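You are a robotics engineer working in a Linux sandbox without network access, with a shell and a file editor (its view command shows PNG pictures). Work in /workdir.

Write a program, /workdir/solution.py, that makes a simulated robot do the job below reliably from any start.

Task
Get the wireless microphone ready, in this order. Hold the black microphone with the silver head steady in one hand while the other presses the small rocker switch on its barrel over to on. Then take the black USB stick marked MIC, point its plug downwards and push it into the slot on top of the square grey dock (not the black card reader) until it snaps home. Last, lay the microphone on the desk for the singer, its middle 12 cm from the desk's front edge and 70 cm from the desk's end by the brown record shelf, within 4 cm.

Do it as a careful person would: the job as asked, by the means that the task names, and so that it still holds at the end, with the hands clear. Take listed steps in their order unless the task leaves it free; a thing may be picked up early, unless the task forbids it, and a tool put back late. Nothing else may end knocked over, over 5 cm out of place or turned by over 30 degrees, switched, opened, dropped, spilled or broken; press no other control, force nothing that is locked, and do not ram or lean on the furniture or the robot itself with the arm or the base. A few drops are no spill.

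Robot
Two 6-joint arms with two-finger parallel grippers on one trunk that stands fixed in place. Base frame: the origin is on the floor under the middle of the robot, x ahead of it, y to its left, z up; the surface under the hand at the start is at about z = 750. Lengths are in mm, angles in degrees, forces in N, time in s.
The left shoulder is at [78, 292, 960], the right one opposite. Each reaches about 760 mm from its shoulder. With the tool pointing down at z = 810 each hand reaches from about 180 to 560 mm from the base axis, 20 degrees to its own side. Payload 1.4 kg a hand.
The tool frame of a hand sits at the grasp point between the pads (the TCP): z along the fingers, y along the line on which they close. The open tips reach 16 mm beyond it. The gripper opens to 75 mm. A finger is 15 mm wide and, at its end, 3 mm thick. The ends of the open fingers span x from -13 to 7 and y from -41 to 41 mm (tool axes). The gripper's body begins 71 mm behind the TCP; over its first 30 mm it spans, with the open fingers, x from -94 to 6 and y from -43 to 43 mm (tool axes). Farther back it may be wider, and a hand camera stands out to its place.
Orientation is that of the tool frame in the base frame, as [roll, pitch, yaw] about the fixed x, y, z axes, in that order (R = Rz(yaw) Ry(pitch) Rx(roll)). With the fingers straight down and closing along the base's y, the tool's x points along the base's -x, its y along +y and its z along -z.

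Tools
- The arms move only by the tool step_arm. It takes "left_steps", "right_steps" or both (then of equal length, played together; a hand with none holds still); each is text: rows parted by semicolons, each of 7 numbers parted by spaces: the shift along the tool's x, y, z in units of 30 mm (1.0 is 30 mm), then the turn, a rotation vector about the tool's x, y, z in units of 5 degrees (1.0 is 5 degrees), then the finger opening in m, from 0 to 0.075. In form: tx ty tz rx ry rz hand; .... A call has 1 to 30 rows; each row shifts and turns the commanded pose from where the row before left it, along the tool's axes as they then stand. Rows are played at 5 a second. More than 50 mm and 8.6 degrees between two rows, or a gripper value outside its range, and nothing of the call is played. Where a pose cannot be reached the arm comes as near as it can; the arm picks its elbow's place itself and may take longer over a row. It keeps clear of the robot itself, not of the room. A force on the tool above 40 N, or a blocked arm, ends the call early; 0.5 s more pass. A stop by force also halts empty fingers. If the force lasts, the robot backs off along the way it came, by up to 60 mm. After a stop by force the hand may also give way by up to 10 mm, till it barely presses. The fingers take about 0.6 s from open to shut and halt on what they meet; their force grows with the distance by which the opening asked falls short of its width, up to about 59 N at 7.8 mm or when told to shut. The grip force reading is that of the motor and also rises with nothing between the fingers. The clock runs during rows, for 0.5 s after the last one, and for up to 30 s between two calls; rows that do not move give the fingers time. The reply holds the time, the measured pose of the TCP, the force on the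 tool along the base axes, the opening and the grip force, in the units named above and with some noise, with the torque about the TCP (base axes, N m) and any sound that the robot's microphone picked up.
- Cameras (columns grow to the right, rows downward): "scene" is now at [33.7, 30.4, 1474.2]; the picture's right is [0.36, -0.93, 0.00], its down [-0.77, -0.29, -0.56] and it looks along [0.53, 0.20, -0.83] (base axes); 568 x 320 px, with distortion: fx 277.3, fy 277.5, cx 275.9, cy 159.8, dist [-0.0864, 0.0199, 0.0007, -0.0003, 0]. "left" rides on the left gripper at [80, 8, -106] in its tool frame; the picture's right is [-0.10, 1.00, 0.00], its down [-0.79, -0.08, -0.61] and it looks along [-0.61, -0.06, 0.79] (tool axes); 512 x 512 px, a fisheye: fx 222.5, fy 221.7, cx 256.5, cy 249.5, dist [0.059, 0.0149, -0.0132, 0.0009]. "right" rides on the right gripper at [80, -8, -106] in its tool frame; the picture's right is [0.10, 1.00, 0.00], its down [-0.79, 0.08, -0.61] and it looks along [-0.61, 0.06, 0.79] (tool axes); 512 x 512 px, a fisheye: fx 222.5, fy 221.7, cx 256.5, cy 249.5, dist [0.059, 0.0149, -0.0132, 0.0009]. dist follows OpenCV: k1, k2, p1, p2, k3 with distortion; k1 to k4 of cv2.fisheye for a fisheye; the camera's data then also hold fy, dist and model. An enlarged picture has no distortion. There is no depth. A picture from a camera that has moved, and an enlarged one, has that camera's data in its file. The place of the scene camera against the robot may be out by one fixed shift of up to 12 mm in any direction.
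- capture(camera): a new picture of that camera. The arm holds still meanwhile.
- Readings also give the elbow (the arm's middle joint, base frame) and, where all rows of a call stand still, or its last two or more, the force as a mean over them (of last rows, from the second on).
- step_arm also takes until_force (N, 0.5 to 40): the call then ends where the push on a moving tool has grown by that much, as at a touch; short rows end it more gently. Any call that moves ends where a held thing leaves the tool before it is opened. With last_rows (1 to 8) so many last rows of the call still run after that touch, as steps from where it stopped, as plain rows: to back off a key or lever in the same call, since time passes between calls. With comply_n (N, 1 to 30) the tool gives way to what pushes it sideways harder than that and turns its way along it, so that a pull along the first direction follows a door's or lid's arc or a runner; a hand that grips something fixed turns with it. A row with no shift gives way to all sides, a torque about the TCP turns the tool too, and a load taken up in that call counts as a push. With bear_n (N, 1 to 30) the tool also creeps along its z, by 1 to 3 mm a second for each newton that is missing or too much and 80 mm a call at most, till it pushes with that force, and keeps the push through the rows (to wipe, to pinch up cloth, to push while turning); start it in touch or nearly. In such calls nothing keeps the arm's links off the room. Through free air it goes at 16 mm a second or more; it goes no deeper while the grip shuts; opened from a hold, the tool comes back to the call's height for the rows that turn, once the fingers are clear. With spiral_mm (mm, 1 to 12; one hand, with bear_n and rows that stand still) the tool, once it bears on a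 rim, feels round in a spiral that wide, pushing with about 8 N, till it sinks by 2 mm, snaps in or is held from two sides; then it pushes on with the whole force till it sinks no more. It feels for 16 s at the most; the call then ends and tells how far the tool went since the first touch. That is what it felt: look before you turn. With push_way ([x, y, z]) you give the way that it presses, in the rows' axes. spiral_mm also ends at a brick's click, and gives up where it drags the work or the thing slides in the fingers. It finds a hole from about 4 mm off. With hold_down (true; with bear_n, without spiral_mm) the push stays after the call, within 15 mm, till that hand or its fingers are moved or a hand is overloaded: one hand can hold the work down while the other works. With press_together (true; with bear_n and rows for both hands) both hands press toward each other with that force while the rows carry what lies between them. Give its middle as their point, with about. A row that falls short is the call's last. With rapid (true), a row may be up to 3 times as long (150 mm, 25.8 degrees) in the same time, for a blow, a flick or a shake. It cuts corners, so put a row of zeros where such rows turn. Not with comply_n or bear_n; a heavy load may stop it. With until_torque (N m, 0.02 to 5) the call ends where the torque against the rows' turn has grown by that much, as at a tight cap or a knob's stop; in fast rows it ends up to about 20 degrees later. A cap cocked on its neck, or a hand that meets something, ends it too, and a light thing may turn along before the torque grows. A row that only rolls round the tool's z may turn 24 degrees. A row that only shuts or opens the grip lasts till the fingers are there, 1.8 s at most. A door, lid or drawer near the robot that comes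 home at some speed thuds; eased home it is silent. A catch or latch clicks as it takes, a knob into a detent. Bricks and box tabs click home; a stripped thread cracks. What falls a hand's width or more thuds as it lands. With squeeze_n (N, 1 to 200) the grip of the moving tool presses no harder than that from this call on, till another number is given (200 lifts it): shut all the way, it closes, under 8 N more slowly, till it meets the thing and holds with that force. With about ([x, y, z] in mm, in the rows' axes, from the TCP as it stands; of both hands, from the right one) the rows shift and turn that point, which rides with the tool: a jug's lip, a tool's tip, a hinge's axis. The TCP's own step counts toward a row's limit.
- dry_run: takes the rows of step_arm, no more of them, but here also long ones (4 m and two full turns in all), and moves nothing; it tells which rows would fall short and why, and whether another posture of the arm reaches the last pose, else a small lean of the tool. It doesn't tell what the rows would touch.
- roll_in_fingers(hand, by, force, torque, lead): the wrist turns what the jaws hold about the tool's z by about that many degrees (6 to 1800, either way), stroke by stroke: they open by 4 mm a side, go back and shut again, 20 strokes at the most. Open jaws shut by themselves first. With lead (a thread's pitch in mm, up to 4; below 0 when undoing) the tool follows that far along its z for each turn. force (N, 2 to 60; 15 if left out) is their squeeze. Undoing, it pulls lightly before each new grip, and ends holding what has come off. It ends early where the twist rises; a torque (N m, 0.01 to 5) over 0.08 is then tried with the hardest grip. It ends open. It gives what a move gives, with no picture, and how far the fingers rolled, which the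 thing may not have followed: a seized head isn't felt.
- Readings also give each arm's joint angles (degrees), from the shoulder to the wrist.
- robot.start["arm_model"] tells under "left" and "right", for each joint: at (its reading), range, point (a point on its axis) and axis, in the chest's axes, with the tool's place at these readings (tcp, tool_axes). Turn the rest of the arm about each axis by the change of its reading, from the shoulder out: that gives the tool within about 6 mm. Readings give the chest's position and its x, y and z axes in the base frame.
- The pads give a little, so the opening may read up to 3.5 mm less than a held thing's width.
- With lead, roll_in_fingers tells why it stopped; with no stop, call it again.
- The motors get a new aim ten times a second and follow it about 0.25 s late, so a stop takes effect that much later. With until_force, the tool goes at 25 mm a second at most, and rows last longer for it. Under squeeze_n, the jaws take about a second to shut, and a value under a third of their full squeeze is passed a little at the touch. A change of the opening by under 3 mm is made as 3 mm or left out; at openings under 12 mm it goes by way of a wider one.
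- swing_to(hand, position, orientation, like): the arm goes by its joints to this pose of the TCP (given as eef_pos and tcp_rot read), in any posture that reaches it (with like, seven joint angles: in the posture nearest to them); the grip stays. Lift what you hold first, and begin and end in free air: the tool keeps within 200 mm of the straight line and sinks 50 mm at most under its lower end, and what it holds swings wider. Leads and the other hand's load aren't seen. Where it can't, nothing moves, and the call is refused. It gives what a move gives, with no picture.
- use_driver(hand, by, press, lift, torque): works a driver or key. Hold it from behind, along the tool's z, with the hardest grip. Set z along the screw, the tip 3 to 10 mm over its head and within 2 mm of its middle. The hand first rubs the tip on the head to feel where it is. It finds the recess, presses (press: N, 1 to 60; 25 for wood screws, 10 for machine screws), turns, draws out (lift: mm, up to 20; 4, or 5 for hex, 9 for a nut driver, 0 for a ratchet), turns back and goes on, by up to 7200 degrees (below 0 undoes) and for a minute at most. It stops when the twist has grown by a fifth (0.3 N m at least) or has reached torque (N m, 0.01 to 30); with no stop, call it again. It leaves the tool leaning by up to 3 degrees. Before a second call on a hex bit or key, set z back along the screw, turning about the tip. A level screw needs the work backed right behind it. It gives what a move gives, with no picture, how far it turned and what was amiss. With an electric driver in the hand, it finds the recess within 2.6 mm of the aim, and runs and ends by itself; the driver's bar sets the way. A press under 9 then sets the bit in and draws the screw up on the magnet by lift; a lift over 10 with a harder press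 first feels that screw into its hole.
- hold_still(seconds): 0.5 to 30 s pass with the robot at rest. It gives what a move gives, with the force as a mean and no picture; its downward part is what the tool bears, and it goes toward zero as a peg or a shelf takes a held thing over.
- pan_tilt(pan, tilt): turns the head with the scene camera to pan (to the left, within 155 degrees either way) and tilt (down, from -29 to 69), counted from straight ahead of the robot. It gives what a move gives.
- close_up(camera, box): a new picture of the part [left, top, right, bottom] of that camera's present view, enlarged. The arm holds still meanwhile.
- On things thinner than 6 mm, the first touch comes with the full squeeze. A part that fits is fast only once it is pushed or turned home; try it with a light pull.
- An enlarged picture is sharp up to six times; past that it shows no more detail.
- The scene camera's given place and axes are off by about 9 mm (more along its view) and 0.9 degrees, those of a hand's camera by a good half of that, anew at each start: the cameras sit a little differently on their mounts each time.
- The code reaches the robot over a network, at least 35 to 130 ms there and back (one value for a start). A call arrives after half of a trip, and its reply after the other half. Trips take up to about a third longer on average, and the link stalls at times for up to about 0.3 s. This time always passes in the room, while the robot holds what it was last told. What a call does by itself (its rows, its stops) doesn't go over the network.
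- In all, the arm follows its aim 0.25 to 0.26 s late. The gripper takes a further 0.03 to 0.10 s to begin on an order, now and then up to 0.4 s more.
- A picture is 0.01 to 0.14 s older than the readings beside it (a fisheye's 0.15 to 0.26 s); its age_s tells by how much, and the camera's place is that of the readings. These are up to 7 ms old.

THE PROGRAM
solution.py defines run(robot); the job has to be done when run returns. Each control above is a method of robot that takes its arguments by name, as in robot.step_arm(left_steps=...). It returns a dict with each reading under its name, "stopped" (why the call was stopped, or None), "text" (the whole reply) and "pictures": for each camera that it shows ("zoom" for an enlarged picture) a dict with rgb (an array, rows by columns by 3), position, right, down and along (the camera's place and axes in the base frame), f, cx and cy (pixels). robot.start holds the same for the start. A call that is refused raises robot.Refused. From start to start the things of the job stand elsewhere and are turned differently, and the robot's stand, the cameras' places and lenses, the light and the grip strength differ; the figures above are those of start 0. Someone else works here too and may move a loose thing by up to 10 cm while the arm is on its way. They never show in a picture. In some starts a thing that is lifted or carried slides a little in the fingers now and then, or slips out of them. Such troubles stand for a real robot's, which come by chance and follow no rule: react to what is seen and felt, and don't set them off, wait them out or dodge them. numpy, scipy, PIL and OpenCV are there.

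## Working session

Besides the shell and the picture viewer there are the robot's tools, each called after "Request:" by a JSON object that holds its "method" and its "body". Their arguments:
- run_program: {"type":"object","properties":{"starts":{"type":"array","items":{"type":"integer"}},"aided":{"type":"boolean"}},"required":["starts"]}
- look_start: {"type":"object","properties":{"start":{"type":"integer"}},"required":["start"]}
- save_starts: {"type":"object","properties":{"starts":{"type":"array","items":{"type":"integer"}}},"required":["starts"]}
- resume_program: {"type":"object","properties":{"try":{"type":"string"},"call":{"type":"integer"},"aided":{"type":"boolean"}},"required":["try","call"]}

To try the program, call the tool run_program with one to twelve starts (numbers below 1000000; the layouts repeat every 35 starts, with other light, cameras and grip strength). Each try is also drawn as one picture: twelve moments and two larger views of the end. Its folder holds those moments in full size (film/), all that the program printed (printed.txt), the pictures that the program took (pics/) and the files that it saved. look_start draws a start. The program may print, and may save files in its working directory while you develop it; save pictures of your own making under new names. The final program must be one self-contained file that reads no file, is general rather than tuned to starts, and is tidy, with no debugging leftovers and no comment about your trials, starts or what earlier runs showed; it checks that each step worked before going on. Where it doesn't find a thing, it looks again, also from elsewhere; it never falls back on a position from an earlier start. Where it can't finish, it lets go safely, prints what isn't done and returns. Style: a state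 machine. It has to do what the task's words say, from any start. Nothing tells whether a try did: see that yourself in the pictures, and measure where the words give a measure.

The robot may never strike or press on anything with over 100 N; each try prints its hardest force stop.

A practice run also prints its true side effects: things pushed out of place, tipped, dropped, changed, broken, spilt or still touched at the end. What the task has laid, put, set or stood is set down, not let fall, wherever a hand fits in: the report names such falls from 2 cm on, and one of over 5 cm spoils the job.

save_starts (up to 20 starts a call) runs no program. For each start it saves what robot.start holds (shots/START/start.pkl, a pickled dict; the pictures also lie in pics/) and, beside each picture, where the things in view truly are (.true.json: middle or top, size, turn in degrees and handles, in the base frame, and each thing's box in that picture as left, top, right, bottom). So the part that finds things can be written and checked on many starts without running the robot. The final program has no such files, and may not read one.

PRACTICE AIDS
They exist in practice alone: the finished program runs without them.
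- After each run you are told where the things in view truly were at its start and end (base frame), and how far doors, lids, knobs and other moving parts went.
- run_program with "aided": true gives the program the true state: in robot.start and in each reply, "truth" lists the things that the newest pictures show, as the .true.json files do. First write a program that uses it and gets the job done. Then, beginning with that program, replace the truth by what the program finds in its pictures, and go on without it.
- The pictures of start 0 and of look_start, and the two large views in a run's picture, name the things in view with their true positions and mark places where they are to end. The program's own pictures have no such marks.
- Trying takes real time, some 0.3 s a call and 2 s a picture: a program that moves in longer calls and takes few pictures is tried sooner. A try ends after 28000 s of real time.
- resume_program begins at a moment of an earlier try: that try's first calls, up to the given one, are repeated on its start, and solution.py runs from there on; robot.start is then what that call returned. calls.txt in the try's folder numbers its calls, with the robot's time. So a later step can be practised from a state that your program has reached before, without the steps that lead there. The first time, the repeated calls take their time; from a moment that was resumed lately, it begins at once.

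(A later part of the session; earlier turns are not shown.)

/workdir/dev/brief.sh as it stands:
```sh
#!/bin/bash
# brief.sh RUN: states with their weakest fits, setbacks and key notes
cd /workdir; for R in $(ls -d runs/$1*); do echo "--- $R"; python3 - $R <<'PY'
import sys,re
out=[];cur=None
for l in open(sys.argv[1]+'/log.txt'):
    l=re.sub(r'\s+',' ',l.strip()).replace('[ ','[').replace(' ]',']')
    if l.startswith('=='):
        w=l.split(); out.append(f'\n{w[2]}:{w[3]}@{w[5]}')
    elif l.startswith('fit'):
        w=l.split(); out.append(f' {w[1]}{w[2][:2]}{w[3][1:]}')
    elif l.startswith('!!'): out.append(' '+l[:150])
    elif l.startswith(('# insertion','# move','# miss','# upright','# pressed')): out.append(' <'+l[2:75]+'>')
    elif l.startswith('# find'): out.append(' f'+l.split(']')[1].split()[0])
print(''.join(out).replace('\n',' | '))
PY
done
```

Request:
{"method": "run_program", "body": {"starts": [165,167,170,171,172,173,174,175,176,212]}}

```text
start 165: the program ran to its end; ended at 442 s after 278 calls; force stops 0; side effects: none; picture: runs/095_start165/film.png
truly, at the start (base frame, mm): wireless microphone middle [522.0, 101.0, 772.0], turned -135.0 degrees; microphone switch middle [516.0, 124.0, 787.0], turned to -10.0 degrees (shut -10.0, open 10.0); usb dock middle [559.0, -120.0, 764.0], turned -33.0 degrees; pitch wheel middle [382.0, -403.0, 790.0], turned to -0.0 degrees (shut -40.0, open 40.0); modulation wheel middle [361.0, -425.0, 790.0], turned to -0.0 degrees (shut 0.0, open 80.0); octave down button middle [425.0, -445.0, 807.0], slid to -0.0 (shut 0.0, open 2.0); volume slider middle [338.0, -447.0, 813.0], slid to 22.0 (shut 0.0, open 44.0); octave up button middle [405.0, -466.0, 807.0], slid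 to -0.0 (shut 0.0, open 2.0); usb stick middle [545.0, -240.0, 754.0], turned -65.0 degrees; midi keyboard power switch middle [382.0, -489.0, 808.0], turned to 10.0 degrees (shut -10.0, open 10.0); first octave c key middle [322.0, -477.0, 799.0], turned to -0.0 degrees (shut 0.0, open 3.0); usb stick middle [561.0, -351.0, 754.0], turned -73.0 degrees; usb stick middle [582.0, -306.0, 754.0], turned -35.0 degrees; usb stick middle [585.0, -259.0, 754.0], turned -57.0 degrees; first octave c sharp key middle [338.0, -508.0, 804.0], turned to -0.0 degrees (shut 0.0, open 3.0); first octave d key middle [305.0, -497.0, 799.0], turned to -0.0 degrees (shut 0.0, open 3.0)
truly, at the end (base frame, mm): wireless microphone middle [362.0, -91.0, 772.0], turned -152.0 degrees; usb dock middle [559.0, -121.0, 764.0], turned -31.0 degrees; first octave f key middle [272.0, -528.0, 799.0], turned to -0.0 degrees (shut 0.0, open 3.0); first octave e key middle [286.0, -515.0, 799.0], turned to -0.0 degrees (shut 0.0, open 3.0); first octave g key middle [255.0, -547.0, 799.0], turned to -0.0 degrees (shut 0.0, open 3.0); first octave d key middle [305.0, -497.0, 799.0], turned to -0.0 degrees (shut 0.0, open 3.0); first octave f sharp key middle [289.0, -559.0, 804.0], turned to -0.0 degrees (shut 0.0, open 3.0); volume slider middle [338.0, -447.0, 813.0], slid to 22.0 (shut 0.0, open 44.0); first octave a key middle [237.0, -566.0, 799.0], turned to -0.0 degrees (shut 0.0, open 3.0); first octave d sharp key middle [318.0, -529.0, 804.0], turned to -0.0 degrees (shut 0.0, open 3.0); first octave g sharp key middle [270.0, -579.0, 804.0], turned to -0.0 degrees (shut 0.0, open 3.0); first octave c key middle [322.0, -477.0, 799.0], turned to -0.0 degrees (shut 0.0, open 3.0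); first octave c sharp key middle [338.0, -508.0, 804.0], turned to -0.0 degrees (shut 0.0, open 3.0); first octave b key middle [219.0, -584.0, 799.0], turned to -0.0 degrees (shut 0.0, open 3.0); first octave a sharp key middle [251.0, -599.0, 804.0], turned to -0.0 degrees (shut 0.0, open 3.0); second octave c key middle [206.0, -598.0, 799.0], turned to -0.0 degrees (shut 0.0, open 3.0)
truly, parts that move: microphone switch turns from -10 (shut) to 10 (open) degrees: -10 at the start, -10 to 10 on the way, 10 at the end; pitch wheel turns from -40 (shut) to 40 (open) degrees: -0 at the start, -0 to -0 on the way, -0 at the end; modulation wheel turns from 0 (shut) to 80 (open) degrees: -0 at the start, -0 to -0 on the way, -0 at the end; octave down button slides from 0 (shut) to 2 (open) mm: -0 at the start, -0 to -0 on the way, -0 at the end; volume slider slides from 0 (shut) to 44 (open) mm: 22 at the start, 22 to 22 on the way, 22 at the end; octave up button slides from 0 (shut) to 2 (open) mm: -0 at the start, -0 to -0 on the way, -0 at the end; midi keyboard power switch turns from -10 (shut) to 10 (open) degrees: 10 at the start, 10 to 10 on the way, 10 at the end; first octave c key turns from 0 (shut) to 3 (open) degrees: -0 at the start, -0 to -0 on the way, -0 at the end
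take_mic: a move fell short: stopped in row 7 (left hand): the held thing left the tool; the commanded pose is now the measured one
done: switch the microphone on
done: plug the MIC stick into the dock
done: lay the microphone at the singer's place

start 167: the program ran to its end; ended at 387 s after 247 calls; force stops 0; side effects: none; picture: runs/095_start167/film.png
truly, at the start (base frame, mm): wireless microphone middle [487.0, 137.0, 772.0], turned -135.0 degrees; microphone switch middle [481.0, 159.0, 787.0], turned to -10.0 degrees (shut -10.0, open 10.0); usb dock middle [523.0, -71.0, 764.0], turned -141.0 degrees; pitch wheel middle [347.0, -368.0, 790.0], turned to -0.0 degrees (shut -40.0, open 40.0); octave down button middle [390.0, -409.0, 807.0], slid to -0.0 (shut 0.0, open 2.0); modulation wheel middle [326.0, -389.0, 790.0], turned to -0.0 degrees (shut 0.0, open 80.0); octave up button middle [369.0, -431.0, 807.0], slid to -0.0 (shut 0.0, open 2.0); volume slider middle [303.0, -412.0, 813.0], slid to 22.0 (shut 0.0, open 44.0); usb stick middle [526.0, -316.0, 754.0], turned -73.0 degrees; midi keyboard power switch middle [347.0, -454.0, 808.0], turned to 10.0 degrees (shut -10.0, open 10.0); usb stick middle [510.0, -204.0, 754.0], turned -65.0 degrees; usb stick middle [546.0, -270.0, 754.0], turned -35.0 degrees; first octave c key middle [287.0, -442.0, 799.0], turned to -0.0 degrees (shut 0.0, open 3.0); usb stick middle [550.0, -224.0, 754.0], turned -57.0 degrees; first octave c sharp key middle [302.0, -473.0, 804.0], turned to -0.0 degrees (shut 0.0, open 3.0); first octave d key middle [270.0, -462.0, 799.0], turned to -0.0 degrees (shut 0.0, open 3.0)
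truly, at the end (base frame, mm): wireless microphone middle [327.0, -53.0, 772.0], turned -153.0 degrees; microphone switch middle [327.0, -29.0, 786.0], turned to 10.0 degrees (shut -10.0, open 10.0); usb dock middle [524.0, -73.0, 764.0], turned -139.0 degrees; first octave f sharp key middle [253.0, -524.0, 804.0], turned to -0.0 degrees (shut 0.0, open 3.0); first octave d sharp key middle [282.0, -494.0, 804.0], turned to -0.0 degrees (shut 0.0, open 3.0); first octave f key middle [236.0, -493.0, 799.0], turned to -0.0 degrees (shut 0.0, open 3.0); first octave e key middle [251.0, -480.0, 799.0], turned to -0.0 degrees (shut 0.0, open 3.0); first octave g sharp key middle [234.0, -544.0, 804.0], turned to -0.0 degrees (shut 0.0, open 3.0); first octave g key middle [220.0, -512.0, 799.0], turned to -0.0 degrees (shut 0.0, open 3.0); first octave d key middle [270.0, -462.0, 799.0], turned to -0.0 degrees (shut 0.0, open 3.0); first octave c sharp key middle [302.0, -473.0, 804.0], turned to -0.0 degrees (shut 0.0, open 3.0); first octave a key middle [202.0, -531.0, 799.0], turned to -0.0 degrees (shut 0.0, open 3.0); first octave a sharp key middle [215.0, -564.0, 804.0], turned to -0.0 degrees (shut 0.0, open 3.0); volume slider middle [303.0, -412.0, 813.0], slid to 22.0 (shut 0.0, open 44.0); first octave c key middle [287.0, -442.0, 799.0], turned to -0.0 degrees (shut 0.0, open 3.0); first octave b key middle [183.0, -548.0, 799.0], turned to -0.0 degrees (shut 0.0, open 3.0)
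truly, parts that move: microphone switch turns from -10 (shut) to 10 (open) degrees: -10 at the start, -10 to 10 on the way, 10 at the end; pitch wheel turns from -40 (shut) to 40 (open) degrees: -0 at the start, -0 to -0 on the way, -0 at the end; octave down button slides from 0 (shut) to 2 (open) mm: -0 at the start, -0 to -0 on the way, -0 at the end; modulation wheel turns from 0 (shut) to 80 (open) degrees: -0 at the start, -0 to -0 on the way, -0 at the end; octave up button slides from 0 (shut) to 2 (open) mm: -0 at the start, -0 to -0 on the way, -0 at the end; volume slider slides from 0 (shut) to 44 (open) mm: 22 at the start, 22 to 22 on the way, 22 at the end; midi keyboard power switch turns from -10 (shut) to 10 (open) degrees: 10 at the start, 10 to 10 on the way, 10 at the end; first octave c key turns from 0 (shut) to 3 (open) degrees: -0 at the start, -0 to -0 on the way, -0 at the end
take_mic: a move fell short: stopped in row 5 (left hand): the held thing left the tool; the commanded pose is now the measured one
done: switch the microphone on
done: plug the MIC stick into the dock
done: lay the microphone at the singer's place

start 170: the program ran to its end; ended at 369 s after 235 calls; force stops 0; side effects: none; picture: runs/095_start170/film.png
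truly, at the start (base frame, mm): wireless microphone middle [557.0, 66.0, 772.0], turned -135.0 degrees; usb dock middle [574.0, -134.0, 765.0], turned -52.0 degrees; desk front top [173.0, -385.0, 750.0], turned -135.0 degrees; microphone receiver middle [445.0, -49.0, 754.0], turned -135.0 degrees; pitch wheel middle [417.0, -438.0, 790.0], turned to -0.0 degrees (shut -40.0, open 40.0)
truly, at the end (base frame, mm): wireless microphone middle [397.0, -114.0, 772.0], turned -134.0 degrees; microphone switch middle [391.0, -91.0, 787.0], turned to 10.0 degrees (shut -10.0, open 10.0); usb dock middle [570.0, -132.0, 764.0], turned -53.0 degrees; desk front top [173.0, -385.0, 750.0], turned -135.0 degrees; first octave f key middle [307.0, -563.0, 799.0], turned to -0.0 degrees (shut 0.0, open 3.0); first octave g key middle [291.0, -583.0, 799.0], turned to -0.0 degrees (shut 0.0, open 3.0); first octave e key middle [322.0, -550.0, 799.0], turned to -0.0 degrees (shut 0.0, open 3.0); first octave a key middle [273.0, -601.0, 799.0], turned to -0.0 degrees (shut 0.0, open 3.0); first octave d key middle [341.0, -532.0, 799.0], turned to -0.0 degrees (shut 0.0, open 3.0); first octave b key middle [254.0, -619.0, 799.0], turned to -0.0 degrees (shut 0.0, open 3.0); first octave f sharp key middle [324.0, -595.0, 804.0], turned to -0.0 degrees (shut 0.0, open 3.0); volume slider middle [374.0, -482.0, 813.0], slid to 22.0 (shut 0.0, open 44.0); first octave g sharp key middle [305.0, -615.0, 804.0], turned to -0.0 degrees (shut 0.0, open 3.0); second octave c key middle [242.0, -634.0, 799.0], turned to -0.0 degrees (shut 0.0, open 3.0); first octave c key middle [358.0, -513.0, 799.0], turned to -0.0 degrees (shut 0.0, open 3.0); first octave d sharp key middle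 [353.0, -564.0, 804.0], turned to -0.0 degrees (shut 0.0, open 3.0)
truly, parts that move: pitch wheel turns from -40 (shut) to 40 (open) degrees: -0 at the start, -0 to -0 on the way, -0 at the end; first octave f key turns from 0 (shut) to 3 (open) degrees: -0 at the start, -0 to -0 on the way, -0 at the end; first octave g key turns from 0 (shut) to 3 (open) degrees: -0 at the start, -0 to -0 on the way, -0 at the end; first octave e key turns from 0 (shut) to 3 (open) degrees: -0 at the start, -0 to -0 on the way, -0 at the end; first octave a key turns from 0 (shut) to 3 (open) degrees: -0 at the start, -0 to -0 on the way, -0 at the end; first octave d key turns from 0 (shut) to 3 (open) degrees: -0 at the start, -0 to -0 on the way, -0 at the end; first octave b key turns from 0 (shut) to 3 (open) degrees: -0 at the start, -0 to -0 on the way, -0 at the end; first octave f sharp key turns from 0 (shut) to 3 (open) degrees: -0 at the start, -0 to -0 on the way, -0 at the end
done: switch the microphone on
done: plug the MIC stick into the dock
done: lay the microphone at the singer's place

start 171: the program ran to its end; ended at 316 s after 207 calls; force stops 0; side effects: none; picture: runs/095_start171/film.png
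truly, at the start (base frame, mm): wireless microphone middle [522.0, 172.0, 772.0], turned -135.0 degrees; microphone switch middle [516.0, 195.0, 787.0], turned to -10.0 degrees (shut -10.0, open 10.0); usb dock middle [519.0, -89.0, 764.0], turned -46.0 degrees; pitch wheel middle [382.0, -332.0, 790.0], turned to -0.0 degrees (shut -40.0, open 40.0); octave down button middle [425.0, -374.0, 807.0], slid to -0.0 (shut 0.0, open 2.0); modulation wheel middle [361.0, -354.0, 790.0], turned to -0.0 degrees (shut 0.0, open 80.0); volume slider middle [338.0, -376.0, 813.0], slid to 22.0 (shut 0.0, open 44.0); octave up button middle [405.0, -396.0, 807.0], slid to -0.0 (shut 0.0, open 2.0); midi keyboard power switch middle [382.0, -419.0, 808.0], turned to 10.0 degrees (shut -10.0, open 10.0); first octave c key middle [322.0, -407.0, 799.0], turned to -0.0 degrees (shut 0.0, open 3.0); first octave c sharp key middle [338.0, -438.0, 804.0], turned to -0.0 degrees (shut 0.0, open 3.0); first octave d key middle [305.0, -426.0, 799.0], turned to -0.0 degrees (shut 0.0, open 3.0); first octave d sharp key middle [318.0, -458.0, 804.0], turned to -0.0 degrees (shut 0.0, open 3.0); first octave e key middle [286.0, -444.0, 799.0], turned to -0.0 degrees (shut 0.0, open 3.0); usb stick middle [561.0, -280.0, 754.0], turned -73.0 degrees; mini keyboard first c key middle [511.0, -445.0, 767.0], slid to -0.0 (shut 0.0, open 3.0)
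truly, at the end (base frame, mm): wireless microphone middle [368.0, -12.0, 772.0], turned -137.0 degrees; microphone switch middle [363.0, 11.0, 787.0], turned to 10.0 degrees (shut -10.0, open 10.0); usb dock middle [515.0, -87.0, 764.0], turned -46.0 degrees; first octave a sharp key middle [251.0, -528.0, 804.0], turned to -0.0 degrees (shut 0.0, open 3.0); first octave g sharp key middle [270.0, -508.0, 804.0], turned to -0.0 degrees (shut 0.0, open 3.0); first octave a key middle [237.0, -495.0, 799.0], turned to -0.0 degrees (shut 0.0, open 3.0); first octave b key middle [219.0, -513.0, 799.0], turned to -0.0 degrees (shut 0.0, open 3.0); first octave g key middle [255.0, -477.0, 799.0], turned to -0.0 degrees (shut 0.0, open 3.0); first octave f sharp key middle [289.0, -489.0, 804.0], turned to -0.0 degrees (shut 0.0, open 3.0); second octave c key middle [206.0, -528.0, 799.0], turned to -0.0 degrees (shut 0.0, open 3.0); second octave c sharp key middle [222.0, -559.0, 804.0], turned to -0.0 degrees (shut 0.0, open 3.0); first octave f key middle [272.0, -457.0, 799.0], turned to -0.0 degrees (shut 0.0, open 3.0); second octave d key middle [189.0, -548.0, 799.0], turned to -0.0 degrees (shut 0.0, open 3.0); second octave d sharp key middle [202.0, -579.0, 804.0], turned to -0.0 degrees (shut 0.0, open 3.0); first octave e key middle [286.0, -444.0, 799.0], turned to -0.0 degrees (shut 0.0, open 3.0); first octave d sharp key middle [318.0, -458.0, 804.0], turned to -0.0 degrees (shut 0.0, open 3.0)
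truly, parts that move: microphone switch turns from -10 (shut) to 10 (open) degrees: -10 at the start, -10 to 10 on the way, 10 at the end; pitch wheel turns from -40 (shut) to 40 (open) degrees: -0 at the start, -0 to -0 on the way, -0 at the end; octave down button slides from 0 (shut) to 2 (open) mm: -0 at the start, -0 to -0 on the way, -0 at the end; modulation wheel turns from 0 (shut) to 80 (open) degrees: -0 at the start, -0 to -0 on the way, -0 at the end; volume slider slides from 0 (shut) to 44 (open) mm: 22 at the start, 22 to 22 on the way, 22 at the end; octave up button slides from 0 (shut) to 2 (open) mm: -0 at the start, -0 to -0 on the way, -0 at the end; midi keyboard power switch turns from -10 (shut) to 10 (open) degrees: 10 at the start, 10 to 10 on the way, 10 at the end; first octave c key turns from 0 (shut) to 3 (open) degrees: -0 at the start, -0 to -0 on the way, -0 at the end
done: switch the microphone on
done: plug the MIC stick into the dock
done: lay the microphone at the singer's place

start 172: the program ran to its end; ended at 357 s after 223 calls; force stops 0; side effects: none; picture: runs/095_start172/film.png
truly, at the start (base frame, mm): wireless microphone middle [522.0, 101.0, 772.0], turned -135.0 degrees; microphone switch middle [516.0, 124.0, 787.0], turned to -10.0 degrees (shut -10.0, open 10.0); usb dock middle [598.0, -115.0, 767.0], turned 15.0 degrees; pitch wheel middle [382.0, -403.0, 790.0], turned to -0.0 degrees (shut -40.0, open 40.0); modulation wheel middle [361.0, -425.0, 790.0], turned to -0.0 degrees (shut 0.0, open 80.0); octave down button middle [425.0, -445.0, 807.0], slid to -0.0 (shut 0.0, open 2.0); volume slider middle [338.0, -447.0, 813.0], slid to 22.0 (shut 0.0, open 44.0); octave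 up button middle [405.0, -466.0, 807.0], slid to -0.0 (shut 0.0, open 2.0); usb stick middle [545.0, -240.0, 754.0], turned -65.0 degrees; midi keyboard power switch middle [382.0, -489.0, 808.0], turned to 10.0 degrees (shut -10.0, open 10.0); first octave c key middle [322.0, -477.0, 799.0], turned to -0.0 degrees (shut 0.0, open 3.0); usb stick middle [561.0, -351.0, 754.0], turned -73.0 degrees; usb stick middle [582.0, -306.0, 754.0], turned -35.0 degrees; usb stick middle [585.0, -259.0, 754.0], turned -57.0 degrees; first octave c sharp key middle [338.0, -508.0, 804.0], turned to -0.0 degrees (shut 0.0, open 3.0); first octave d key middle [305.0, -497.0, 799.0], turned to -0.0 degrees (shut 0.0, open 3.0)
truly, at the end (base frame, mm): wireless microphone middle [379.0, -63.0, 772.0], turned -136.0 degrees; microphone switch middle [374.0, -40.0, 787.0], turned to 10.0 degrees (shut -10.0, open 10.0); usb dock middle [608.0, -109.0, 766.0], turned 22.0 degrees; first octave f key middle [272.0, -528.0, 799.0], turned to -0.0 degrees (shut 0.0, open 3.0); first octave g key middle [255.0, -547.0, 799.0], turned to -0.0 degrees (shut 0.0, open 3.0); first octave e key middle [286.0, -515.0, 799.0], turned to -0.0 degrees (shut 0.0, open 3.0); first octave a key middle [237.0, -566.0, 799.0], turned to -0.0 degrees (shut 0.0, open 3.0); first octave f sharp key middle [289.0, -559.0, 804.0], turned to -0.0 degrees (shut 0.0, open 3.0); first octave d key middle [305.0, -497.0, 799.0], turned to -0.0 degrees (shut 0.0, open 3.0); first octave g sharp key middle [270.0, -579.0, 804.0], turned to -0.0 degrees (shut 0.0, open 3.0); first octave d sharp key middle [318.0, -529.0, 804.0], turned to -0.0 degrees (shut 0.0, open 3.0); first octave b key middle [219.0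, -584.0, 799.0], turned to -0.0 degrees (shut 0.0, open 3.0); volume slider middle [338.0, -447.0, 813.0], slid to 22.0 (shut 0.0, open 44.0); first octave a sharp key middle [251.0, -599.0, 804.0], turned to -0.0 degrees (shut 0.0, open 3.0); first octave c key middle [322.0, -477.0, 799.0], turned to -0.0 degrees (shut 0.0, open 3.0); first octave c sharp key middle [338.0, -508.0, 804.0], turned to -0.0 degrees (shut 0.0, open 3.0)
truly, parts that move: microphone switch turns from -10 (shut) to 10 (open) degrees: -10 at the start, -10 to 10 on the way, 10 at the end; pitch wheel turns from -40 (shut) to 40 (open) degrees: -0 at the start, -0 to -0 on the way, -0 at the end; modulation wheel turns from 0 (shut) to 80 (open) degrees: -0 at the start, -0 to -0 on the way, -0 at the end; octave down button slides from 0 (shut) to 2 (open) mm: -0 at the start, -0 to -0 on the way, -0 at the end; volume slider slides from 0 (shut) to 44 (open) mm: 22 at the start, 22 to 22 on the way, 22 at the end; octave up button slides from 0 (shut) to 2 (open) mm: -0 at the start, -0 to -0 on the way, -0 at the end; midi keyboard power switch turns from -10 (shut) to 10 (open) degrees: 10 at the start, 10 to 10 on the way, 10 at the end; first octave c key turns from 0 (shut) to 3 (open) degrees: -0 at the start, -0 to -0 on the way, -0 at the end
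done: switch the microphone on
done: plug the MIC stick into the dock
done: lay the microphone at the singer's place

start 173: the program ran to its end; ended at 349 s after 215 calls; force stops 0; side effects: none; picture: runs/095_start173/film.png
truly, at the start (base frame, mm): wireless microphone middle [522.0, 101.0, 772.0], turned -135.0 degrees; microphone switch middle [516.0, 124.0, 787.0], turned to -10.0 degrees (shut -10.0, open 10.0); usb dock middle [612.0, -122.0, 766.0], turned 14.0 degrees; pitch wheel middle [382.0, -403.0, 790.0], turned to -0.0 degrees (shut -40.0, open 40.0); modulation wheel middle [361.0, -425.0, 790.0], turned to -0.0 degrees (shut 0.0, open 80.0); octave down button middle [425.0, -445.0, 807.0], slid to -0.0 (shut 0.0, open 2.0); volume slider middle [338.0, -447.0, 813.0], slid to 22.0 (shut 0.0, open 44.0); octave up button middle [405.0, -466.0, 807.0], slid to -0.0 (shut 0.0, open 2.0); usb stick middle [545.0, -240.0, 754.0], turned -65.0 degrees; midi keyboard power switch middle [382.0, -489.0, 808.0], turned to 10.0 degrees (shut -10.0, open 10.0); first octave c key middle [322.0, -477.0, 799.0], turned to -0.0 degrees (shut 0.0, open 3.0); usb stick middle [561.0, -351.0, 754.0], turned -73.0 degrees; usb stick middle [582.0, -306.0, 754.0], turned -35.0 degrees; usb stick middle [585.0, -259.0, 754.0], turned -57.0 degrees; first octave c sharp key middle [338.0, -508.0, 804.0], turned to -0.0 degrees (shut 0.0, open 3.0); first octave d key middle [305.0, -497.0, 799.0], turned to -0.0 degrees (shut 0.0, open 3.0)
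truly, at the end (base frame, mm): wireless microphone middle [382.0, -73.0, 772.0], turned -138.0 degrees; microphone switch middle [377.0, -50.0, 787.0], turned to 10.0 degrees (shut -10.0, open 10.0); usb dock middle [612.0, -124.0, 766.0], turned 16.0 degrees; first octave f key middle [272.0, -528.0, 799.0], turned to -0.0 degrees (shut 0.0, open 3.0); first octave g key middle [255.0, -547.0, 799.0], turned to -0.0 degrees (shut 0.0, open 3.0); first octave e key middle [286.0, -515.0, 799.0], turned to -0.0 degrees (shut 0.0, open 3.0); first octave a key middle [237.0, -566.0, 799.0], turned to -0.0 degrees (shut 0.0, open 3.0); first octave f sharp key middle [289.0, -559.0, 804.0], turned to -0.0 degrees (shut 0.0, open 3.0); first octave g sharp key middle [270.0, -579.0, 804.0], turned to -0.0 degrees (shut 0.0, open 3.0); first octave d key middle [305.0, -497.0, 799.0], turned to -0.0 degrees (shut 0.0, open 3.0); first octave b key middle [219.0, -584.0, 799.0], turned to -0.0 degrees (shut 0.0, open 3.0); first octave d sharp key middle [318.0, -529.0, 804.0], turned to -0.0 degrees (shut 0.0, open 3.0); first octave a sharp key middle [251.0, -599.0, 804.0], turned to -0.0 degrees (shut 0.0, open 3.0); volume slider middle [338.0, -447.0, 813.0], slid to 22.0 (shut 0.0, open 44.0); first octave c key middle [322.0, -477.0, 799.0], turned to -0.0 degrees (shut 0.0, open 3.0); second octave c key middle [206.0, -598.0, 799.0], turned to -0.0 degrees (shut 0.0, open 3.0)
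truly, parts that move: microphone switch turns from -10 (shut) to 10 (open) degrees: -10 at the start, -10 to 10 on the way, 10 at the end; pitch wheel turns from -40 (shut) to 40 (open) degrees: -0 at the start, -0 to -0 on the way, -0 at the end; modulation wheel turns from 0 (shut) to 80 (open) degrees: -0 at the start, -0 to -0 on the way, -0 at the end; octave down button slides from 0 (shut) to 2 (open) mm: -0 at the start, -0 to -0 on the way, -0 at the end; volume slider slides from 0 (shut) to 44 (open) mm: 22 at the start, 22 to 22 on the way, 22 at the end; octave up button slides from 0 (shut) to 2 (open) mm: -0 at the start, -0 to -0 on the way, -0 at the end; midi keyboard power switch turns from -10 (shut) to 10 (open) degrees: 10 at the start, 10 to 10 on the way, 10 at the end; first octave c key turns from 0 (shut) to 3 (open) degrees: -0 at the start, -0 to -0 on the way, -0 at the end
done: switch the microphone on
done: plug the MIC stick into the dock
done: lay the microphone at the singer's place

start 174: the program ran to its end; ended at 272 s after 172 calls; force stops 0; side effects: none; picture: runs/095_start174/film.png
truly, at the start (base frame, mm): wireless microphone middle [522.0, 101.0, 772.0], turned -135.0 degrees; microphone switch middle [516.0, 124.0, 787.0], turned to -10.0 degrees (shut -10.0, open 10.0); usb dock middle [587.0, -83.0, 764.0], turned 74.0 degrees; pitch wheel middle [382.0, -403.0, 790.0], turned to -0.0 degrees (shut -40.0, open 40.0); modulation wheel middle [361.0, -425.0, 790.0], turned to -0.0 degrees (shut 0.0, open 80.0); octave down button middle [425.0, -445.0, 807.0], slid to -0.0 (shut 0.0, open 2.0); volume slider middle [338.0, -447.0, 813.0], slid to 22.0 (shut 0.0, open 44.0); octave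 up button middle [405.0, -466.0, 807.0], slid to -0.0 (shut 0.0, open 2.0); midi keyboard power switch middle [382.0, -489.0, 808.0], turned to 10.0 degrees (shut -10.0, open 10.0); usb stick middle [545.0, -240.0, 754.0], turned -65.0 degrees; first octave c key middle [322.0, -477.0, 799.0], turned to -0.0 degrees (shut 0.0, open 3.0); usb stick middle [561.0, -351.0, 754.0], turned -73.0 degrees; usb stick middle [582.0, -306.0, 754.0], turned -35.0 degrees; first octave c sharp key middle [338.0, -508.0, 804.0], turned to -0.0 degrees (shut 0.0, open 3.0); usb stick middle [585.0, -259.0, 754.0], turned -57.0 degrees; first octave d key middle [305.0, -497.0, 799.0], turned to -0.0 degrees (shut 0.0, open 3.0)
truly, at the end (base frame, mm): wireless microphone middle [380.0, -80.0, 772.0], turned -136.0 degrees; microphone switch middle [375.0, -58.0, 787.0], turned to 10.0 degrees (shut -10.0, open 10.0); usb dock middle [582.0, -87.0, 764.0], turned 69.0 degrees; first octave f key middle [272.0, -528.0, 799.0], turned to -0.0 degrees (shut 0.0, open 3.0); first octave g key middle [255.0, -547.0, 799.0], turned to -0.0 degrees (shut 0.0, open 3.0); first octave e key middle [286.0, -515.0, 799.0], turned to -0.0 degrees (shut 0.0, open 3.0); first octave a key middle [237.0, -566.0, 799.0], turned to -0.0 degrees (shut 0.0, open 3.0); first octave f sharp key middle [289.0, -559.0, 804.0], turned to -0.0 degrees (shut 0.0, open 3.0); first octave g sharp key middle [270.0, -579.0, 804.0], turned to -0.0 degrees (shut 0.0, open 3.0); first octave d key middle [305.0, -497.0, 799.0], turned to -0.0 degrees (shut 0.0, open 3.0); first octave d sharp key middle [318.0, -529.0, 804.0], turned to -0.0 degrees (shut 0.0, open 3.0); first octave b key middle [219.0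, -584.0, 799.0], turned to -0.0 degrees (shut 0.0, open 3.0); first octave a sharp key middle [251.0, -599.0, 804.0], turned to -0.0 degrees (shut 0.0, open 3.0); volume slider middle [338.0, -447.0, 813.0], slid to 22.0 (shut 0.0, open 44.0); first octave c key middle [322.0, -477.0, 799.0], turned to -0.0 degrees (shut 0.0, open 3.0); second octave c key middle [206.0, -598.0, 799.0], turned to -0.0 degrees (shut 0.0, open 3.0)
truly, parts that move: microphone switch turns from -10 (shut) to 10 (open) degrees: -10 at the start, -10 to 10 on the way, 10 at the end; pitch wheel turns from -40 (shut) to 40 (open) degrees: -0 at the start, -0 to -0 on the way, -0 at the end; modulation wheel turns from 0 (shut) to 80 (open) degrees: -0 at the start, -0 to -0 on the way, -0 at the end; octave down button slides from 0 (shut) to 2 (open) mm: -0 at the start, -0 to -0 on the way, -0 at the end; volume slider slides from 0 (shut) to 44 (open) mm: 22 at the start, 22 to 22 on the way, 22 at the end; octave up button slides from 0 (shut) to 2 (open) mm: -0 at the start, -0 to -0 on the way, -0 at the end; midi keyboard power switch turns from -10 (shut) to 10 (open) degrees: 10 at the start, 10 to 10 on the way, 10 at the end; first octave c key turns from 0 (shut) to 3 (open) degrees: -0 at the start, -0 to -0 on the way, -0 at the end
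done: switch the microphone on
done: plug the MIC stick into the dock
done: lay the microphone at the singer's place

start 175: the program ran to its end; ended at 319 s after 192 calls; force stops 0; side effects: none; picture: runs/095_start175/film.png
truly, at the start (base frame, mm): wireless microphone middle [557.0, 137.0, 772.0], turned -135.0 degrees; microphone switch middle [552.0, 159.0, 787.0], turned to -10.0 degrees (shut -10.0, open 10.0); usb dock middle [638.0, -63.0, 766.0], turned 92.0 degrees; desk front top [173.0, -315.0, 750.0], turned -135.0 degrees; pitch wheel middle [417.0, -368.0, 790.0], turned to -0.0 degrees (shut -40.0, open 40.0); modulation wheel middle [396.0, -389.0, 790.0], turned to -0.0 degrees (shut 0.0, open 80.0); volume slider middle [374.0, -412.0, 813.0], slid to 22.0 (shut 0.0, open 44.0); octave down button middle [461.0, -409.0, 807.0], slid to -0.0 (shut 0.0, open 2.0); octave up button middle [440.0, -431.0, 807.0], slid to -0.0 (shut 0.0, open 2.0); first octave c key middle [358.0, -442.0, 799.0], turned to -0.0 degrees (shut 0.0, open 3.0); midi keyboard power switch middle [418.0, -454.0, 808.0], turned to 10.0 degrees (shut -10.0, open 10.0); first octave d key middle [341.0, -462.0, 799.0], turned to -0.0 degrees (shut 0.0, open 3.0); first octave c sharp key middle [373.0, -473.0, 804.0], turned to -0.0 degrees (shut 0.0, open 3.0); first octave e key middle [322.0, -480.0, 799.0], turned to -0.0 degrees (shut 0.0, open 3.0); first octave d sharp key middle [353.0, -494.0, 804.0], turned to -0.0 degrees (shut 0.0, open 3.0); first octave f key middle [307.0, -493.0, 799.0], turned to -0.0 degrees (shut 0.0, open 3.0)
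truly, at the end (base frame, mm): wireless microphone middle [404.0, -61.0, 772.0], turned -136.0 degrees; microphone switch middle [399.0, -38.0, 788.0], turned to 10.0 degrees (shut -10.0, open 10.0); usb dock middle [647.0, -71.0, 766.0], turned 91.0 degrees; desk front top [173.0, -315.0, 750.0], turned -135.0 degrees; first octave b key middle [254.0, -548.0, 799.0], turned to -0.0 degrees (shut 0.0, open 3.0); first octave a key middle [273.0, -531.0, 799.0], turned to -0.0 degrees (shut 0.0, open 3.0); second octave c key middle [242.0, -563.0, 799.0], turned to -0.0 degrees (shut 0.0, open 3.0); first octave g key middle [291.0, -512.0, 799.0], turned to -0.0 degrees (shut 0.0, open 3.0); first octave a sharp key middle [286.0, -564.0, 804.0], turned to -0.0 degrees (shut 0.0, open 3.0); first octave g sharp key middle [305.0, -544.0, 804.0], turned to -0.0 degrees (shut 0.0, open 3.0); second octave d key middle [224.0, -583.0, 799.0], turned to -0.0 degrees (shut 0.0, open 3.0); second octave c sharp key middle [257.0, -594.0, 804.0], turned to -0.0 degrees (shut 0.0, open 3.0); first octave f key middle [307.0, -493.0, 799.0], turned to -0.0 degrees (shut 0.0, open 3.0); first octave f sharp key middle [324.0, -524.0, 804.0], turned to -0.0 degrees (shut 0.0, open 3.0); second octave e key middle [205.0, -601.0, 799.0], turned to -0.0 degrees (shut 0.0, open 3.0); first octave e key middle [322.0, -480.0, 799.0], turned to -0.0 degrees (shut 0.0, open 3.0)
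truly, parts that move: microphone switch turns from -10 (shut) to 10 (open) degrees: -10 at the start, -10 to 10 on the way, 10 at the end; pitch wheel turns from -40 (shut) to 40 (open) degrees: -0 at the start, -0 to -0 on the way, -0 at the end; modulation wheel turns from 0 (shut) to 80 (open) degrees: -0 at the start, -0 to -0 on the way, -0 at the end; volume slider slides from 0 (shut) to 44 (open) mm: 22 at the start, 22 to 22 on the way, 22 at the end; octave down button slides from 0 (shut) to 2 (open) mm: -0 at the start, -0 to -0 on the way, -0 at the end; octave up button slides from 0 (shut) to 2 (open) mm: -0 at the start, -0 to -0 on the way, -0 at the end; first octave c key turns from 0 (shut) to 3 (open) degrees: -0 at the start, -0 to -0 on the way, -0 at the end; midi keyboard power switch turns from -10 (shut) to 10 (open) degrees: 10 at the start, 10 to 10 on the way, 10 at the end
done: switch the microphone on
done: plug the MIC stick into the dock
done: lay the microphone at the singer's place

start 176: the program ran to its end; ended at 404 s after 250 calls; force stops 0; side effects: none; picture: runs/095_start176/film.png
truly, at the start (base frame, mm): wireless microphone middle [593.0, 101.0, 772.0], turned -135.0 degrees; microphone switch middle [587.0, 124.0, 787.0], turned to -10.0 degrees (shut -10.0, open 10.0); usb dock middle [623.0, -89.0, 764.0], turned 133.0 degrees; desk front top [209.0, -350.0, 750.0], turned -135.0 degrees; pitch wheel middle [453.0, -403.0, 790.0], turned to -0.0 degrees (shut -40.0, open 40.0); modulation wheel middle [432.0, -425.0, 790.0], turned to -0.0 degrees (shut 0.0, open 80.0); volume slider middle [409.0, -447.0, 813.0], slid to 22.0 (shut 0.0, open 44.0); octave down button middle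 [496.0, -445.0, 807.0], slid to -0.0 (shut 0.0, open 2.0); first octave c key middle [393.0, -477.0, 799.0], turned to -0.0 degrees (shut 0.0, open 3.0); octave up button middle [475.0, -466.0, 807.0], slid to -0.0 (shut 0.0, open 2.0); midi keyboard power switch middle [453.0, -489.0, 808.0], turned to 10.0 degrees (shut -10.0, open 10.0); first octave d key middle [376.0, -497.0, 799.0], turned to -0.0 degrees (shut 0.0, open 3.0); first octave c sharp key middle [408.0, -508.0, 804.0], turned to -0.0 degrees (shut 0.0, open 3.0); first octave e key middle [357.0, -515.0, 799.0], turned to -0.0 degrees (shut 0.0, open 3.0); first octave d sharp key middle [388.0, -529.0, 804.0], turned to -0.0 degrees (shut 0.0, open 3.0); first octave f key middle [342.0, -528.0, 799.0], turned to -0.0 degrees (shut 0.0, open 3.0)
truly, at the end (base frame, mm): wireless microphone middle [439.0, -78.0, 772.0], turned -137.0 degrees; microphone switch middle [434.0, -55.0, 787.0], turned to 10.0 degrees (shut -10.0, open 10.0); usb dock middle [622.0, -87.0, 764.0], turned 133.0 degrees; desk front top [209.0, -350.0, 750.0], turned -135.0 degrees; first octave a key middle [308.0, -566.0, 799.0], turned to -0.0 degrees (shut 0.0, open 3.0); first octave b key middle [289.0, -584.0, 799.0], turned to -0.0 degrees (shut 0.0, open 3.0); first octave g key middle [326.0, -547.0, 799.0], turned to -0.0 degrees (shut 0.0, open 3.0); second octave c key middle [277.0, -598.0, 799.0], turned to -0.0 degrees (shut 0.0, open 3.0); first octave f key middle [342.0, -528.0, 799.0], turned to -0.0 degrees (shut 0.0, open 3.0); second octave d key middle [260.0, -618.0, 799.0], turned to -0.0 degrees (shut 0.0, open 3.0); first octave a sharp key middle [321.0, -599.0, 804.0], turned to -0.0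 degrees (shut 0.0, open 3.0); first octave e key middle [357.0, -515.0, 799.0], turned to -0.0 degrees (shut 0.0, open 3.0); first octave g sharp key middle [340.0, -579.0, 804.0], turned to -0.0 degrees (shut 0.0, open 3.0); first octave f sharp key middle [359.0, -559.0, 804.0], turned to -0.0 degrees (shut 0.0, open 3.0); second octave c sharp key middle [292.0, -629.0, 804.0], turned to -0.0 degrees (shut 0.0, open 3.0); second octave e key middle [241.0, -636.0, 799.0], turned to -0.0 degrees (shut 0.0, open 3.0)
truly, parts that move: microphone switch turns from -10 (shut) to 10 (open) degrees: -10 at the start, -10 to 10 on the way, 10 at the end; pitch wheel turns from -40 (shut) to 40 (open) degrees: -0 at the start, -0 to -0 on the way, -0 at the end; modulation wheel turns from 0 (shut) to 80 (open) degrees: -0 at the start, -0 to -0 on the way, -0 at the end; volume slider slides from 0 (shut) to 44 (open) mm: 22 at the start, 22 to 22 on the way, 22 at the end; octave down button slides from 0 (shut) to 2 (open) mm: -0 at the start, -0 to -0 on the way, -0 at the end; first octave c key turns from 0 (shut) to 3 (open) degrees: -0 at the start, -0 to -0 on the way, -0 at the end; octave up button slides from 0 (shut) to 2 (open) mm: -0 at the start, -0 to -0 on the way, -0 at the end; midi keyboard power switch turns from -10 (shut) to 10 (open) degrees: 10 at the start, 10 to 10 on the way, 10 at the end
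done: switch the microphone on
done: plug the MIC stick into the dock
done: lay the microphone at the singer's place

start 212: the program ran to its end; ended at 407 s after 246 calls; force stops 0; side effects: none; picture: runs/095_start212/film.png
truly, at the start (base frame, mm): wireless microphone middle [522.0, 30.0, 772.0], turned -135.0 degrees; usb dock middle [673.0, -339.0, 766.0], turned 60.0 degrees; microphone receiver middle [410.0, -85.0, 754.0], turned -135.0 degrees; usb stick middle [545.0, -310.0, 754.0], turned -65.0 degrees; pitch wheel middle [382.0, -474.0, 790.0], turned to -0.0 degrees (shut -40.0, open 40.0); modulation wheel middle [361.0, -495.0, 790.0], turned to -0.0 degrees (shut 0.0, open 80.0); volume slider middle [338.0, -518.0, 813.0], slid to 22.0 (shut 0.0, open 44.0); octave down button middle [425.0, -515.0, 807.0], slid to -0.0 (shut 0.0, open 2.0); usb stick middle [604.0, -322.0, 755.0], turned -56.0 degrees
truly, at the end (base frame, mm): wireless microphone middle [360.0, -155.0, 772.0], turned -136.0 degrees; microphone switch middle [355.0, -133.0, 787.0], turned to 10.0 degrees (shut -10.0, open 10.0); usb dock middle [676.0, -345.0, 766.0], turned 60.0 degrees; desk front top [138.0, -421.0, 750.0], turned -135.0 degrees; volume slider middle [338.0, -518.0, 813.0], slid to 22.0 (shut 0.0, open 44.0); first octave d key middle [305.0, -568.0, 799.0], turned to -0.0 degrees (shut 0.0, open 3.0); first octave e key middle [286.0, -586.0, 799.0], turned to -0.0 degrees (shut 0.0, open 3.0); first octave c key middle [322.0, -548.0, 799.0], turned to -0.0 degrees (shut 0.0, open 3.0); first octave f key middle [272.0, -599.0, 799.0], turned to -0.0 degrees (shut 0.0, open 3.0); first octave g key middle [255.0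, -618.0, 799.0], turned to -0.0 degrees (shut 0.0, open 3.0); first octave d sharp key middle [318.0, -600.0, 804.0], turned to -0.0 degrees (shut 0.0, open 3.0); first octave c sharp key middle [338.0, -579.0, 804.0], turned to -0.0 degrees (shut 0.0, open 3.0); first octave f sharp key middle [289.0, -630.0, 804.0], turned to -0.0 degrees (shut 0.0, open 3.0); first octave a key middle [237.0, -637.0, 799.0], turned to -0.0 degrees (shut 0.0, open 3.0); modulation wheel middle [361.0, -495.0, 790.0], turned to -0.0 degrees (shut 0.0, open 80.0); first octave g sharp key middle [270.0, -650.0, 804.0], turned to -0.0 degrees (shut 0.0, open 3.0)
truly, parts that move: pitch wheel turns from -40 (shut) to 40 (open) degrees: -0 at the start, -0 to -0 on the way, -0 at the end; modulation wheel turns from 0 (shut) to 80 (open) degrees: -0 at the start, -0 to -0 on the way, -0 at the end; volume slider slides from 0 (shut) to 44 (open) mm: 22 at the start, 22 to 22 on the way, 22 at the end; octave down button slides from 0 (shut) to 2 (open) mm: -0 at the start, -0 to -0 on the way, -0 at the end; first octave d key turns from 0 (shut) to 3 (open) degrees: -0 at the start, -0 to -0 on the way, -0 at the end; first octave e key turns from 0 (shut) to 3 (open) degrees: -0 at the start, -0 to -0 on the way, -0 at the end; first octave c key turns from 0 (shut) to 3 (open) degrees: -0 at the start, -0 to -0 on the way, -0 at the end; first octave f key turns from 0 (shut) to 3 (open) degrees: -0 at the start, -0 to -0 on the way, -0 at the end
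NOT done: lay the blue stick back; it seems to have moved, but is out of reach
lay_back: the right hand does not see the green stick where it should be
lay_back: the right hand has missed the green stick
lay_back: the right hand has missed the green stick
done: switch the microphone on
done: plug the MIC stick into the dock
done: lay the microphone at the singer's place
```

```bash
cd /workdir; dev/brief.sh 095_start212; grep -n "coloured\|lay back\|touch\|== snap" runs/095_start212/log.txt | cut -c1-200; ls runs/095_start212/pics | grep -n zoom | tail -60 | tr '\n' ' '; grep -h "^# guide" -B2 runs/095_start16[57]/log.txt | cut -c1-120
```

```text
--- runs/095_start212
 | 0:clear_hands@0 | 1:survey@4 f0.93 f0.93 f0.91 | 2:gauge_cameras@13 0ot.00 1ot.00 | 3:take_mic@21 2mi.97 3mi.97 | 4:offer_mic@36 4mi.89 5mi.89 6of.81 7on.50 | 5:press_switch@44 8mi.91 9of.53 10on.49 11mi.91 12of.73 13on.47 14mi.93 15of.58 16on.92 | 6:return_mic@64 | 7:survey@75 f0.92 f0.94 f0.91 | 8:take_stick@81 <insertion 8.008054305174504 0 55 room 16.53963620631737> 17st.86 18st.79 | 9:aim_stick@94 19st.97 20do.93 21do.96 22st.97 | 10:enter_slot@105 23st.97 24do.92 25do.89 26do.90 27do.90 | 11:straighten@119 28do.90 <upright [0.3 -1. -9.6]> | 12:push_home@125 | 13:restore_dock@128 | 14:leave_stick@128 | 15:survey@132 f0.93 | 16:lay_back@139 | 17:lay_back@139 29st.66 !! lay_back: the right hand does not see the green stick where it should be | 18:recover@142 | 19:survey@145 f0.92 | 20:lay_back@152 30st.67 31st.37 32st.72 !! lay_back: the right hand has missed the green stick | 21:recover@163 | 22:survey@165 f0.93 | 23:lay_back@172 33st.67 34st.59 35st.74 !! lay_back: the right hand has missed the green stick | 24:recover@183 | 25:survey@185 f0.92 | 26:check_place@189 <miss [-164.4 -189.8 -0.]> | 27:take_mic@189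 36mi.97 37mi.88 | 28:lay_mic@205 | 29:survey@214 f0.96 | 30:check_place@218 <miss [-12.7 -5.6 -0.]> | 31:take_mic@218 38mi.96 39mi.87 | 32:lay_mic@233 | 33:survey@242 f0.96 | 34:check_place@246 <miss [-0.8 -1.3 -0.]>
1:== snap 0 clear_hands call 0 t 0.0
8:== snap 1 survey call 4 t 8.9
15:# coloured red stick [ 532. -331.  750.] 0.87 [ 541.9 -323.   754.5] 28
16:# coloured green stick [ 589. -346.  750.] 0.84 [ 601.2 -335.4  754.5] 34
17:# coloured blue stick [ 586. -397.  750.] 0.85 [ 593.2 -384.2  754.5] 45
19:== snap 2 gauge_cameras call 13 t 11.5
30:== snap 3 take_mic call 21 t 38.8
40:# touch 1.7
45:# touched [ -8.6 -11.7 -10.3] [2.7 1.3 2.8] [-1.3  0.5  1.2]
48:== snap 4 offer_mic call 36 t 63.8
57:== snap 5 press_switch call 44 t 76.3
79:== snap 6 return_mic call 64 t 98.0
94:== snap 7 survey call 75 t 127.4
101:== snap 8 take_stick call 81 t 129.8
111:# touch 5.9
114:# touched [  0.4 -17.6  -4.1] [2.2 2.9 0.4] [-0.4 -1.   0.2]
117:== snap 9 aim_stick call 94 t 155.8
127:== snap 10 enter_slot call 105 t 175.0
145:== snap 11 straighten call 119 t 190.2
157:== snap 12 push_home call 125 t 198.2
164:== snap 13 restore_dock call 128 t 205.7
166:== snap 14 leave_stick call 128 t 205.7
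172:== snap 15 survey call 132 t 216.6
176:# coloured red stick [ 532. -331.  750.] 0.87 [ 541.9 -323.   754.5] 28
177:# coloured green stick [ 586. -334.  750.] 0.72 [ 599.7 -332.6  754.5] 6
178:# coloured blue stick [ 613. -382.  750.] 0.98 [ 606.1 -383.3  754.5] 75
180:== snap 16 lay_back call 139 t 219.0
181:# lay back blue stick [-190, -190, -190, -190, -190, -190, -190, -190, -190, -190, -190, -190]
182:== snap 17 lay_back call 139 t 219.0
183:# lay back green stick [-190, -190, 7, 15, 20, 16, -152, -190, -190, -190, -190, -190]
188:== snap 18 recover call 142 t 228.1
193:== snap 19 survey call 145 t 237.1
197:# coloured red stick [ 532. -331.  750.] 0.87 [ 541.9 -323.   754.5] 28
198:# coloured green stick [ 586. -334.  750.] 0.71 [ 599.7 -332.6  754.5] 6
199:# coloured blue stick [ 613. -379.  750.] 0.97 [ 605.9 -383.3  754.5] 74
201:== snap 20 lay_back call 152 t 239.5
202:# lay back green stick [-190, -190, 7, 15, 20, 16, -152, -190, -190, -190, -190, -190]
212:# touch -8.8
214:# touched [17.5 -9.8 -7.8] [-0.2 -4.3  0.8] [-0.6 -0.1  0. ]
217:== snap 21 recover call 163 t 260.7
221:== snap 22 survey call 165 t 267.4
225:# coloured red stick [ 532. -331.  750.] 0.87 [ 541.9 -323.   754.5] 28
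226:# coloured green stick [ 586. -334.  750.] 0.71 [ 599.7 -332.6  754.5] 6
227:# coloured blue stick [ 613. -382.  750.] 0.98 [ 606.1 -383.3  754.5] 75
229:== snap 23 lay_back call 172 t 269.8
230:# lay back green stick [-190, -190, 7, 15, 20, 16, -152, -190, -190, -190, -190, -190]
241:# touch -8.5
242:# touched [17.7 -9.1 -9.5] [-0.2 -4.1  0.4] [-0.7 -0.4  0. ]
245:== snap 24 recover call 183 t 291.1
249:== snap 25 survey call 185 t 297.7
254:== snap 26 check_place call 189 t 300.1
256:== snap 27 take_mic call 189 t 300.1
266:# touch 1.0
272:# touched [-10.3  -4.9  -8.6] [1.6 0.8 2.9] [-1.  -0.7 -1.8]
275:== snap 28 lay_mic call 205 t 329.3
287:== snap 29 survey call 214 t 353.3
292:== snap 30 check_place call 218 t 355.7
294:== snap 31 take_mic call 218 t 355.7
304:# touch 3.4
309:# touched [  1.8   0.1 -11.7] [1.8 0.8 2.4] [0.5 1.  2.3]
312:== snap 32 lay_mic call 233 t 383.6
324:== snap 33 survey call 242 t 404.3
329:== snap 34 check_place call 246 t 406.7
67:133_zoom.json 68:133_zoom.png 69:135_zoom.json 70:135_zoom.png 71:138_zoom.json 72:138_zoom.png 73:141_zoom.json 74:141_zoom.png 75:145_zoom.json 76:145_zoom.png 77:151_zoom.json 78:151_zoom.png 81:164_zoom.json 82:164_zoom.png 83:165_zoom.json 84:165_zoom.png 85:166_zoom.json 86:166_zoom.png 87:167_zoom.json 88:167_zoom.png 89:170_zoom.json 90:170_zoom.png 93:178_zoom.json 94:178_zoom.png 95:179_zoom.json 96:179_zoom.png 97:180_zoom.json 98:180_zoom.png 99:181_zoom.json 100:181_zoom.png 101:184_zoom.json 102:184_zoom.png 103:187_zoom.json 104:187_zoom.png 107:200_zoom.json 108:200_zoom.png 109:201_zoom.json 110:201_zoom.png 111:202_zoom.json 112:202_zoom.png 113:203_zoom.json 114:203_zoom.png 115:206_zoom.json 116:206_zoom.png 117:209_zoom.json 118:209_zoom.png 121:221_zoom.json 122:221_zoom.png 123:224_zoom.json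 124:224_zoom.png 125:227_zoom.json 126:227_zoom.png 129:253_zoom.json 130:253_zoom.png 131:256_zoom.json 132:256_zoom.png 133:259_zoom.json 134:259_zoom.png 137:283_zoom.json 138:283_zoom.png    fit 23 stick 0.96 [-16.1   5.4  29.7] [-2.6 -8.4 -2.1]
   fit 24 other 0.91 [-3.   1.8  2.9] [-1.1  2.  -0.1]
# guide [ 16.2  -4.7 -30.1] [1.7 8.9 2.4]
--
   fit 25 stick 0.95 [-2.7  1.6  2.9] [-0.7  0.7  0. ]
   fit 26 other 0.93 [-1.5  4.   4.5] [-3.8  2.4 -2.5]
# guide [ 18.   -4.2 -32. ] [0.6 9.  0.9]
--
   fit 27 stick 0.94 [-0.   2.   0.3] [-0.9  0.  -0.1]
   fit 28 other 0.98 [-0.3  2.8  3.8] [-3.8  1.8 -1.6]
# guide [ 18.1  -5.1 -31.5] [-0.3  9.8  0.1]
--
   fit 21 stick 0.88 [-5.4 18.7 18.1] [ 5.1 -1.2  1.1]
   fit 22 other 0.88 [ 2.6 -1.4  2.4] [ 0.   1.4 -0.2]
# guide [  5.5 -18.7 -10.1] [-5.   1.3 -1.2]
--
   fit 23 stick 0.91 [-2.6  4.5  4.8] [ 0.2 -0.3 -0.4]
   fit 24 other 0.76 [-0.5  4.9  0.8] [-1.3  1.9 -0.4]
# guide [  7.9 -19.2 -15.6] [-5.7  1.8 -1. ]
--
   fit 26 other 0.55 [0.8 0.1 0.3] [-0.2  0.8  0.5]
   fit 27 other 0.53 [0.8 0.1 0.3] [-0.3  1.   0.5]
# guide [  9.2 -21.  -16.6] [-4.5  2.1  0.2]
```

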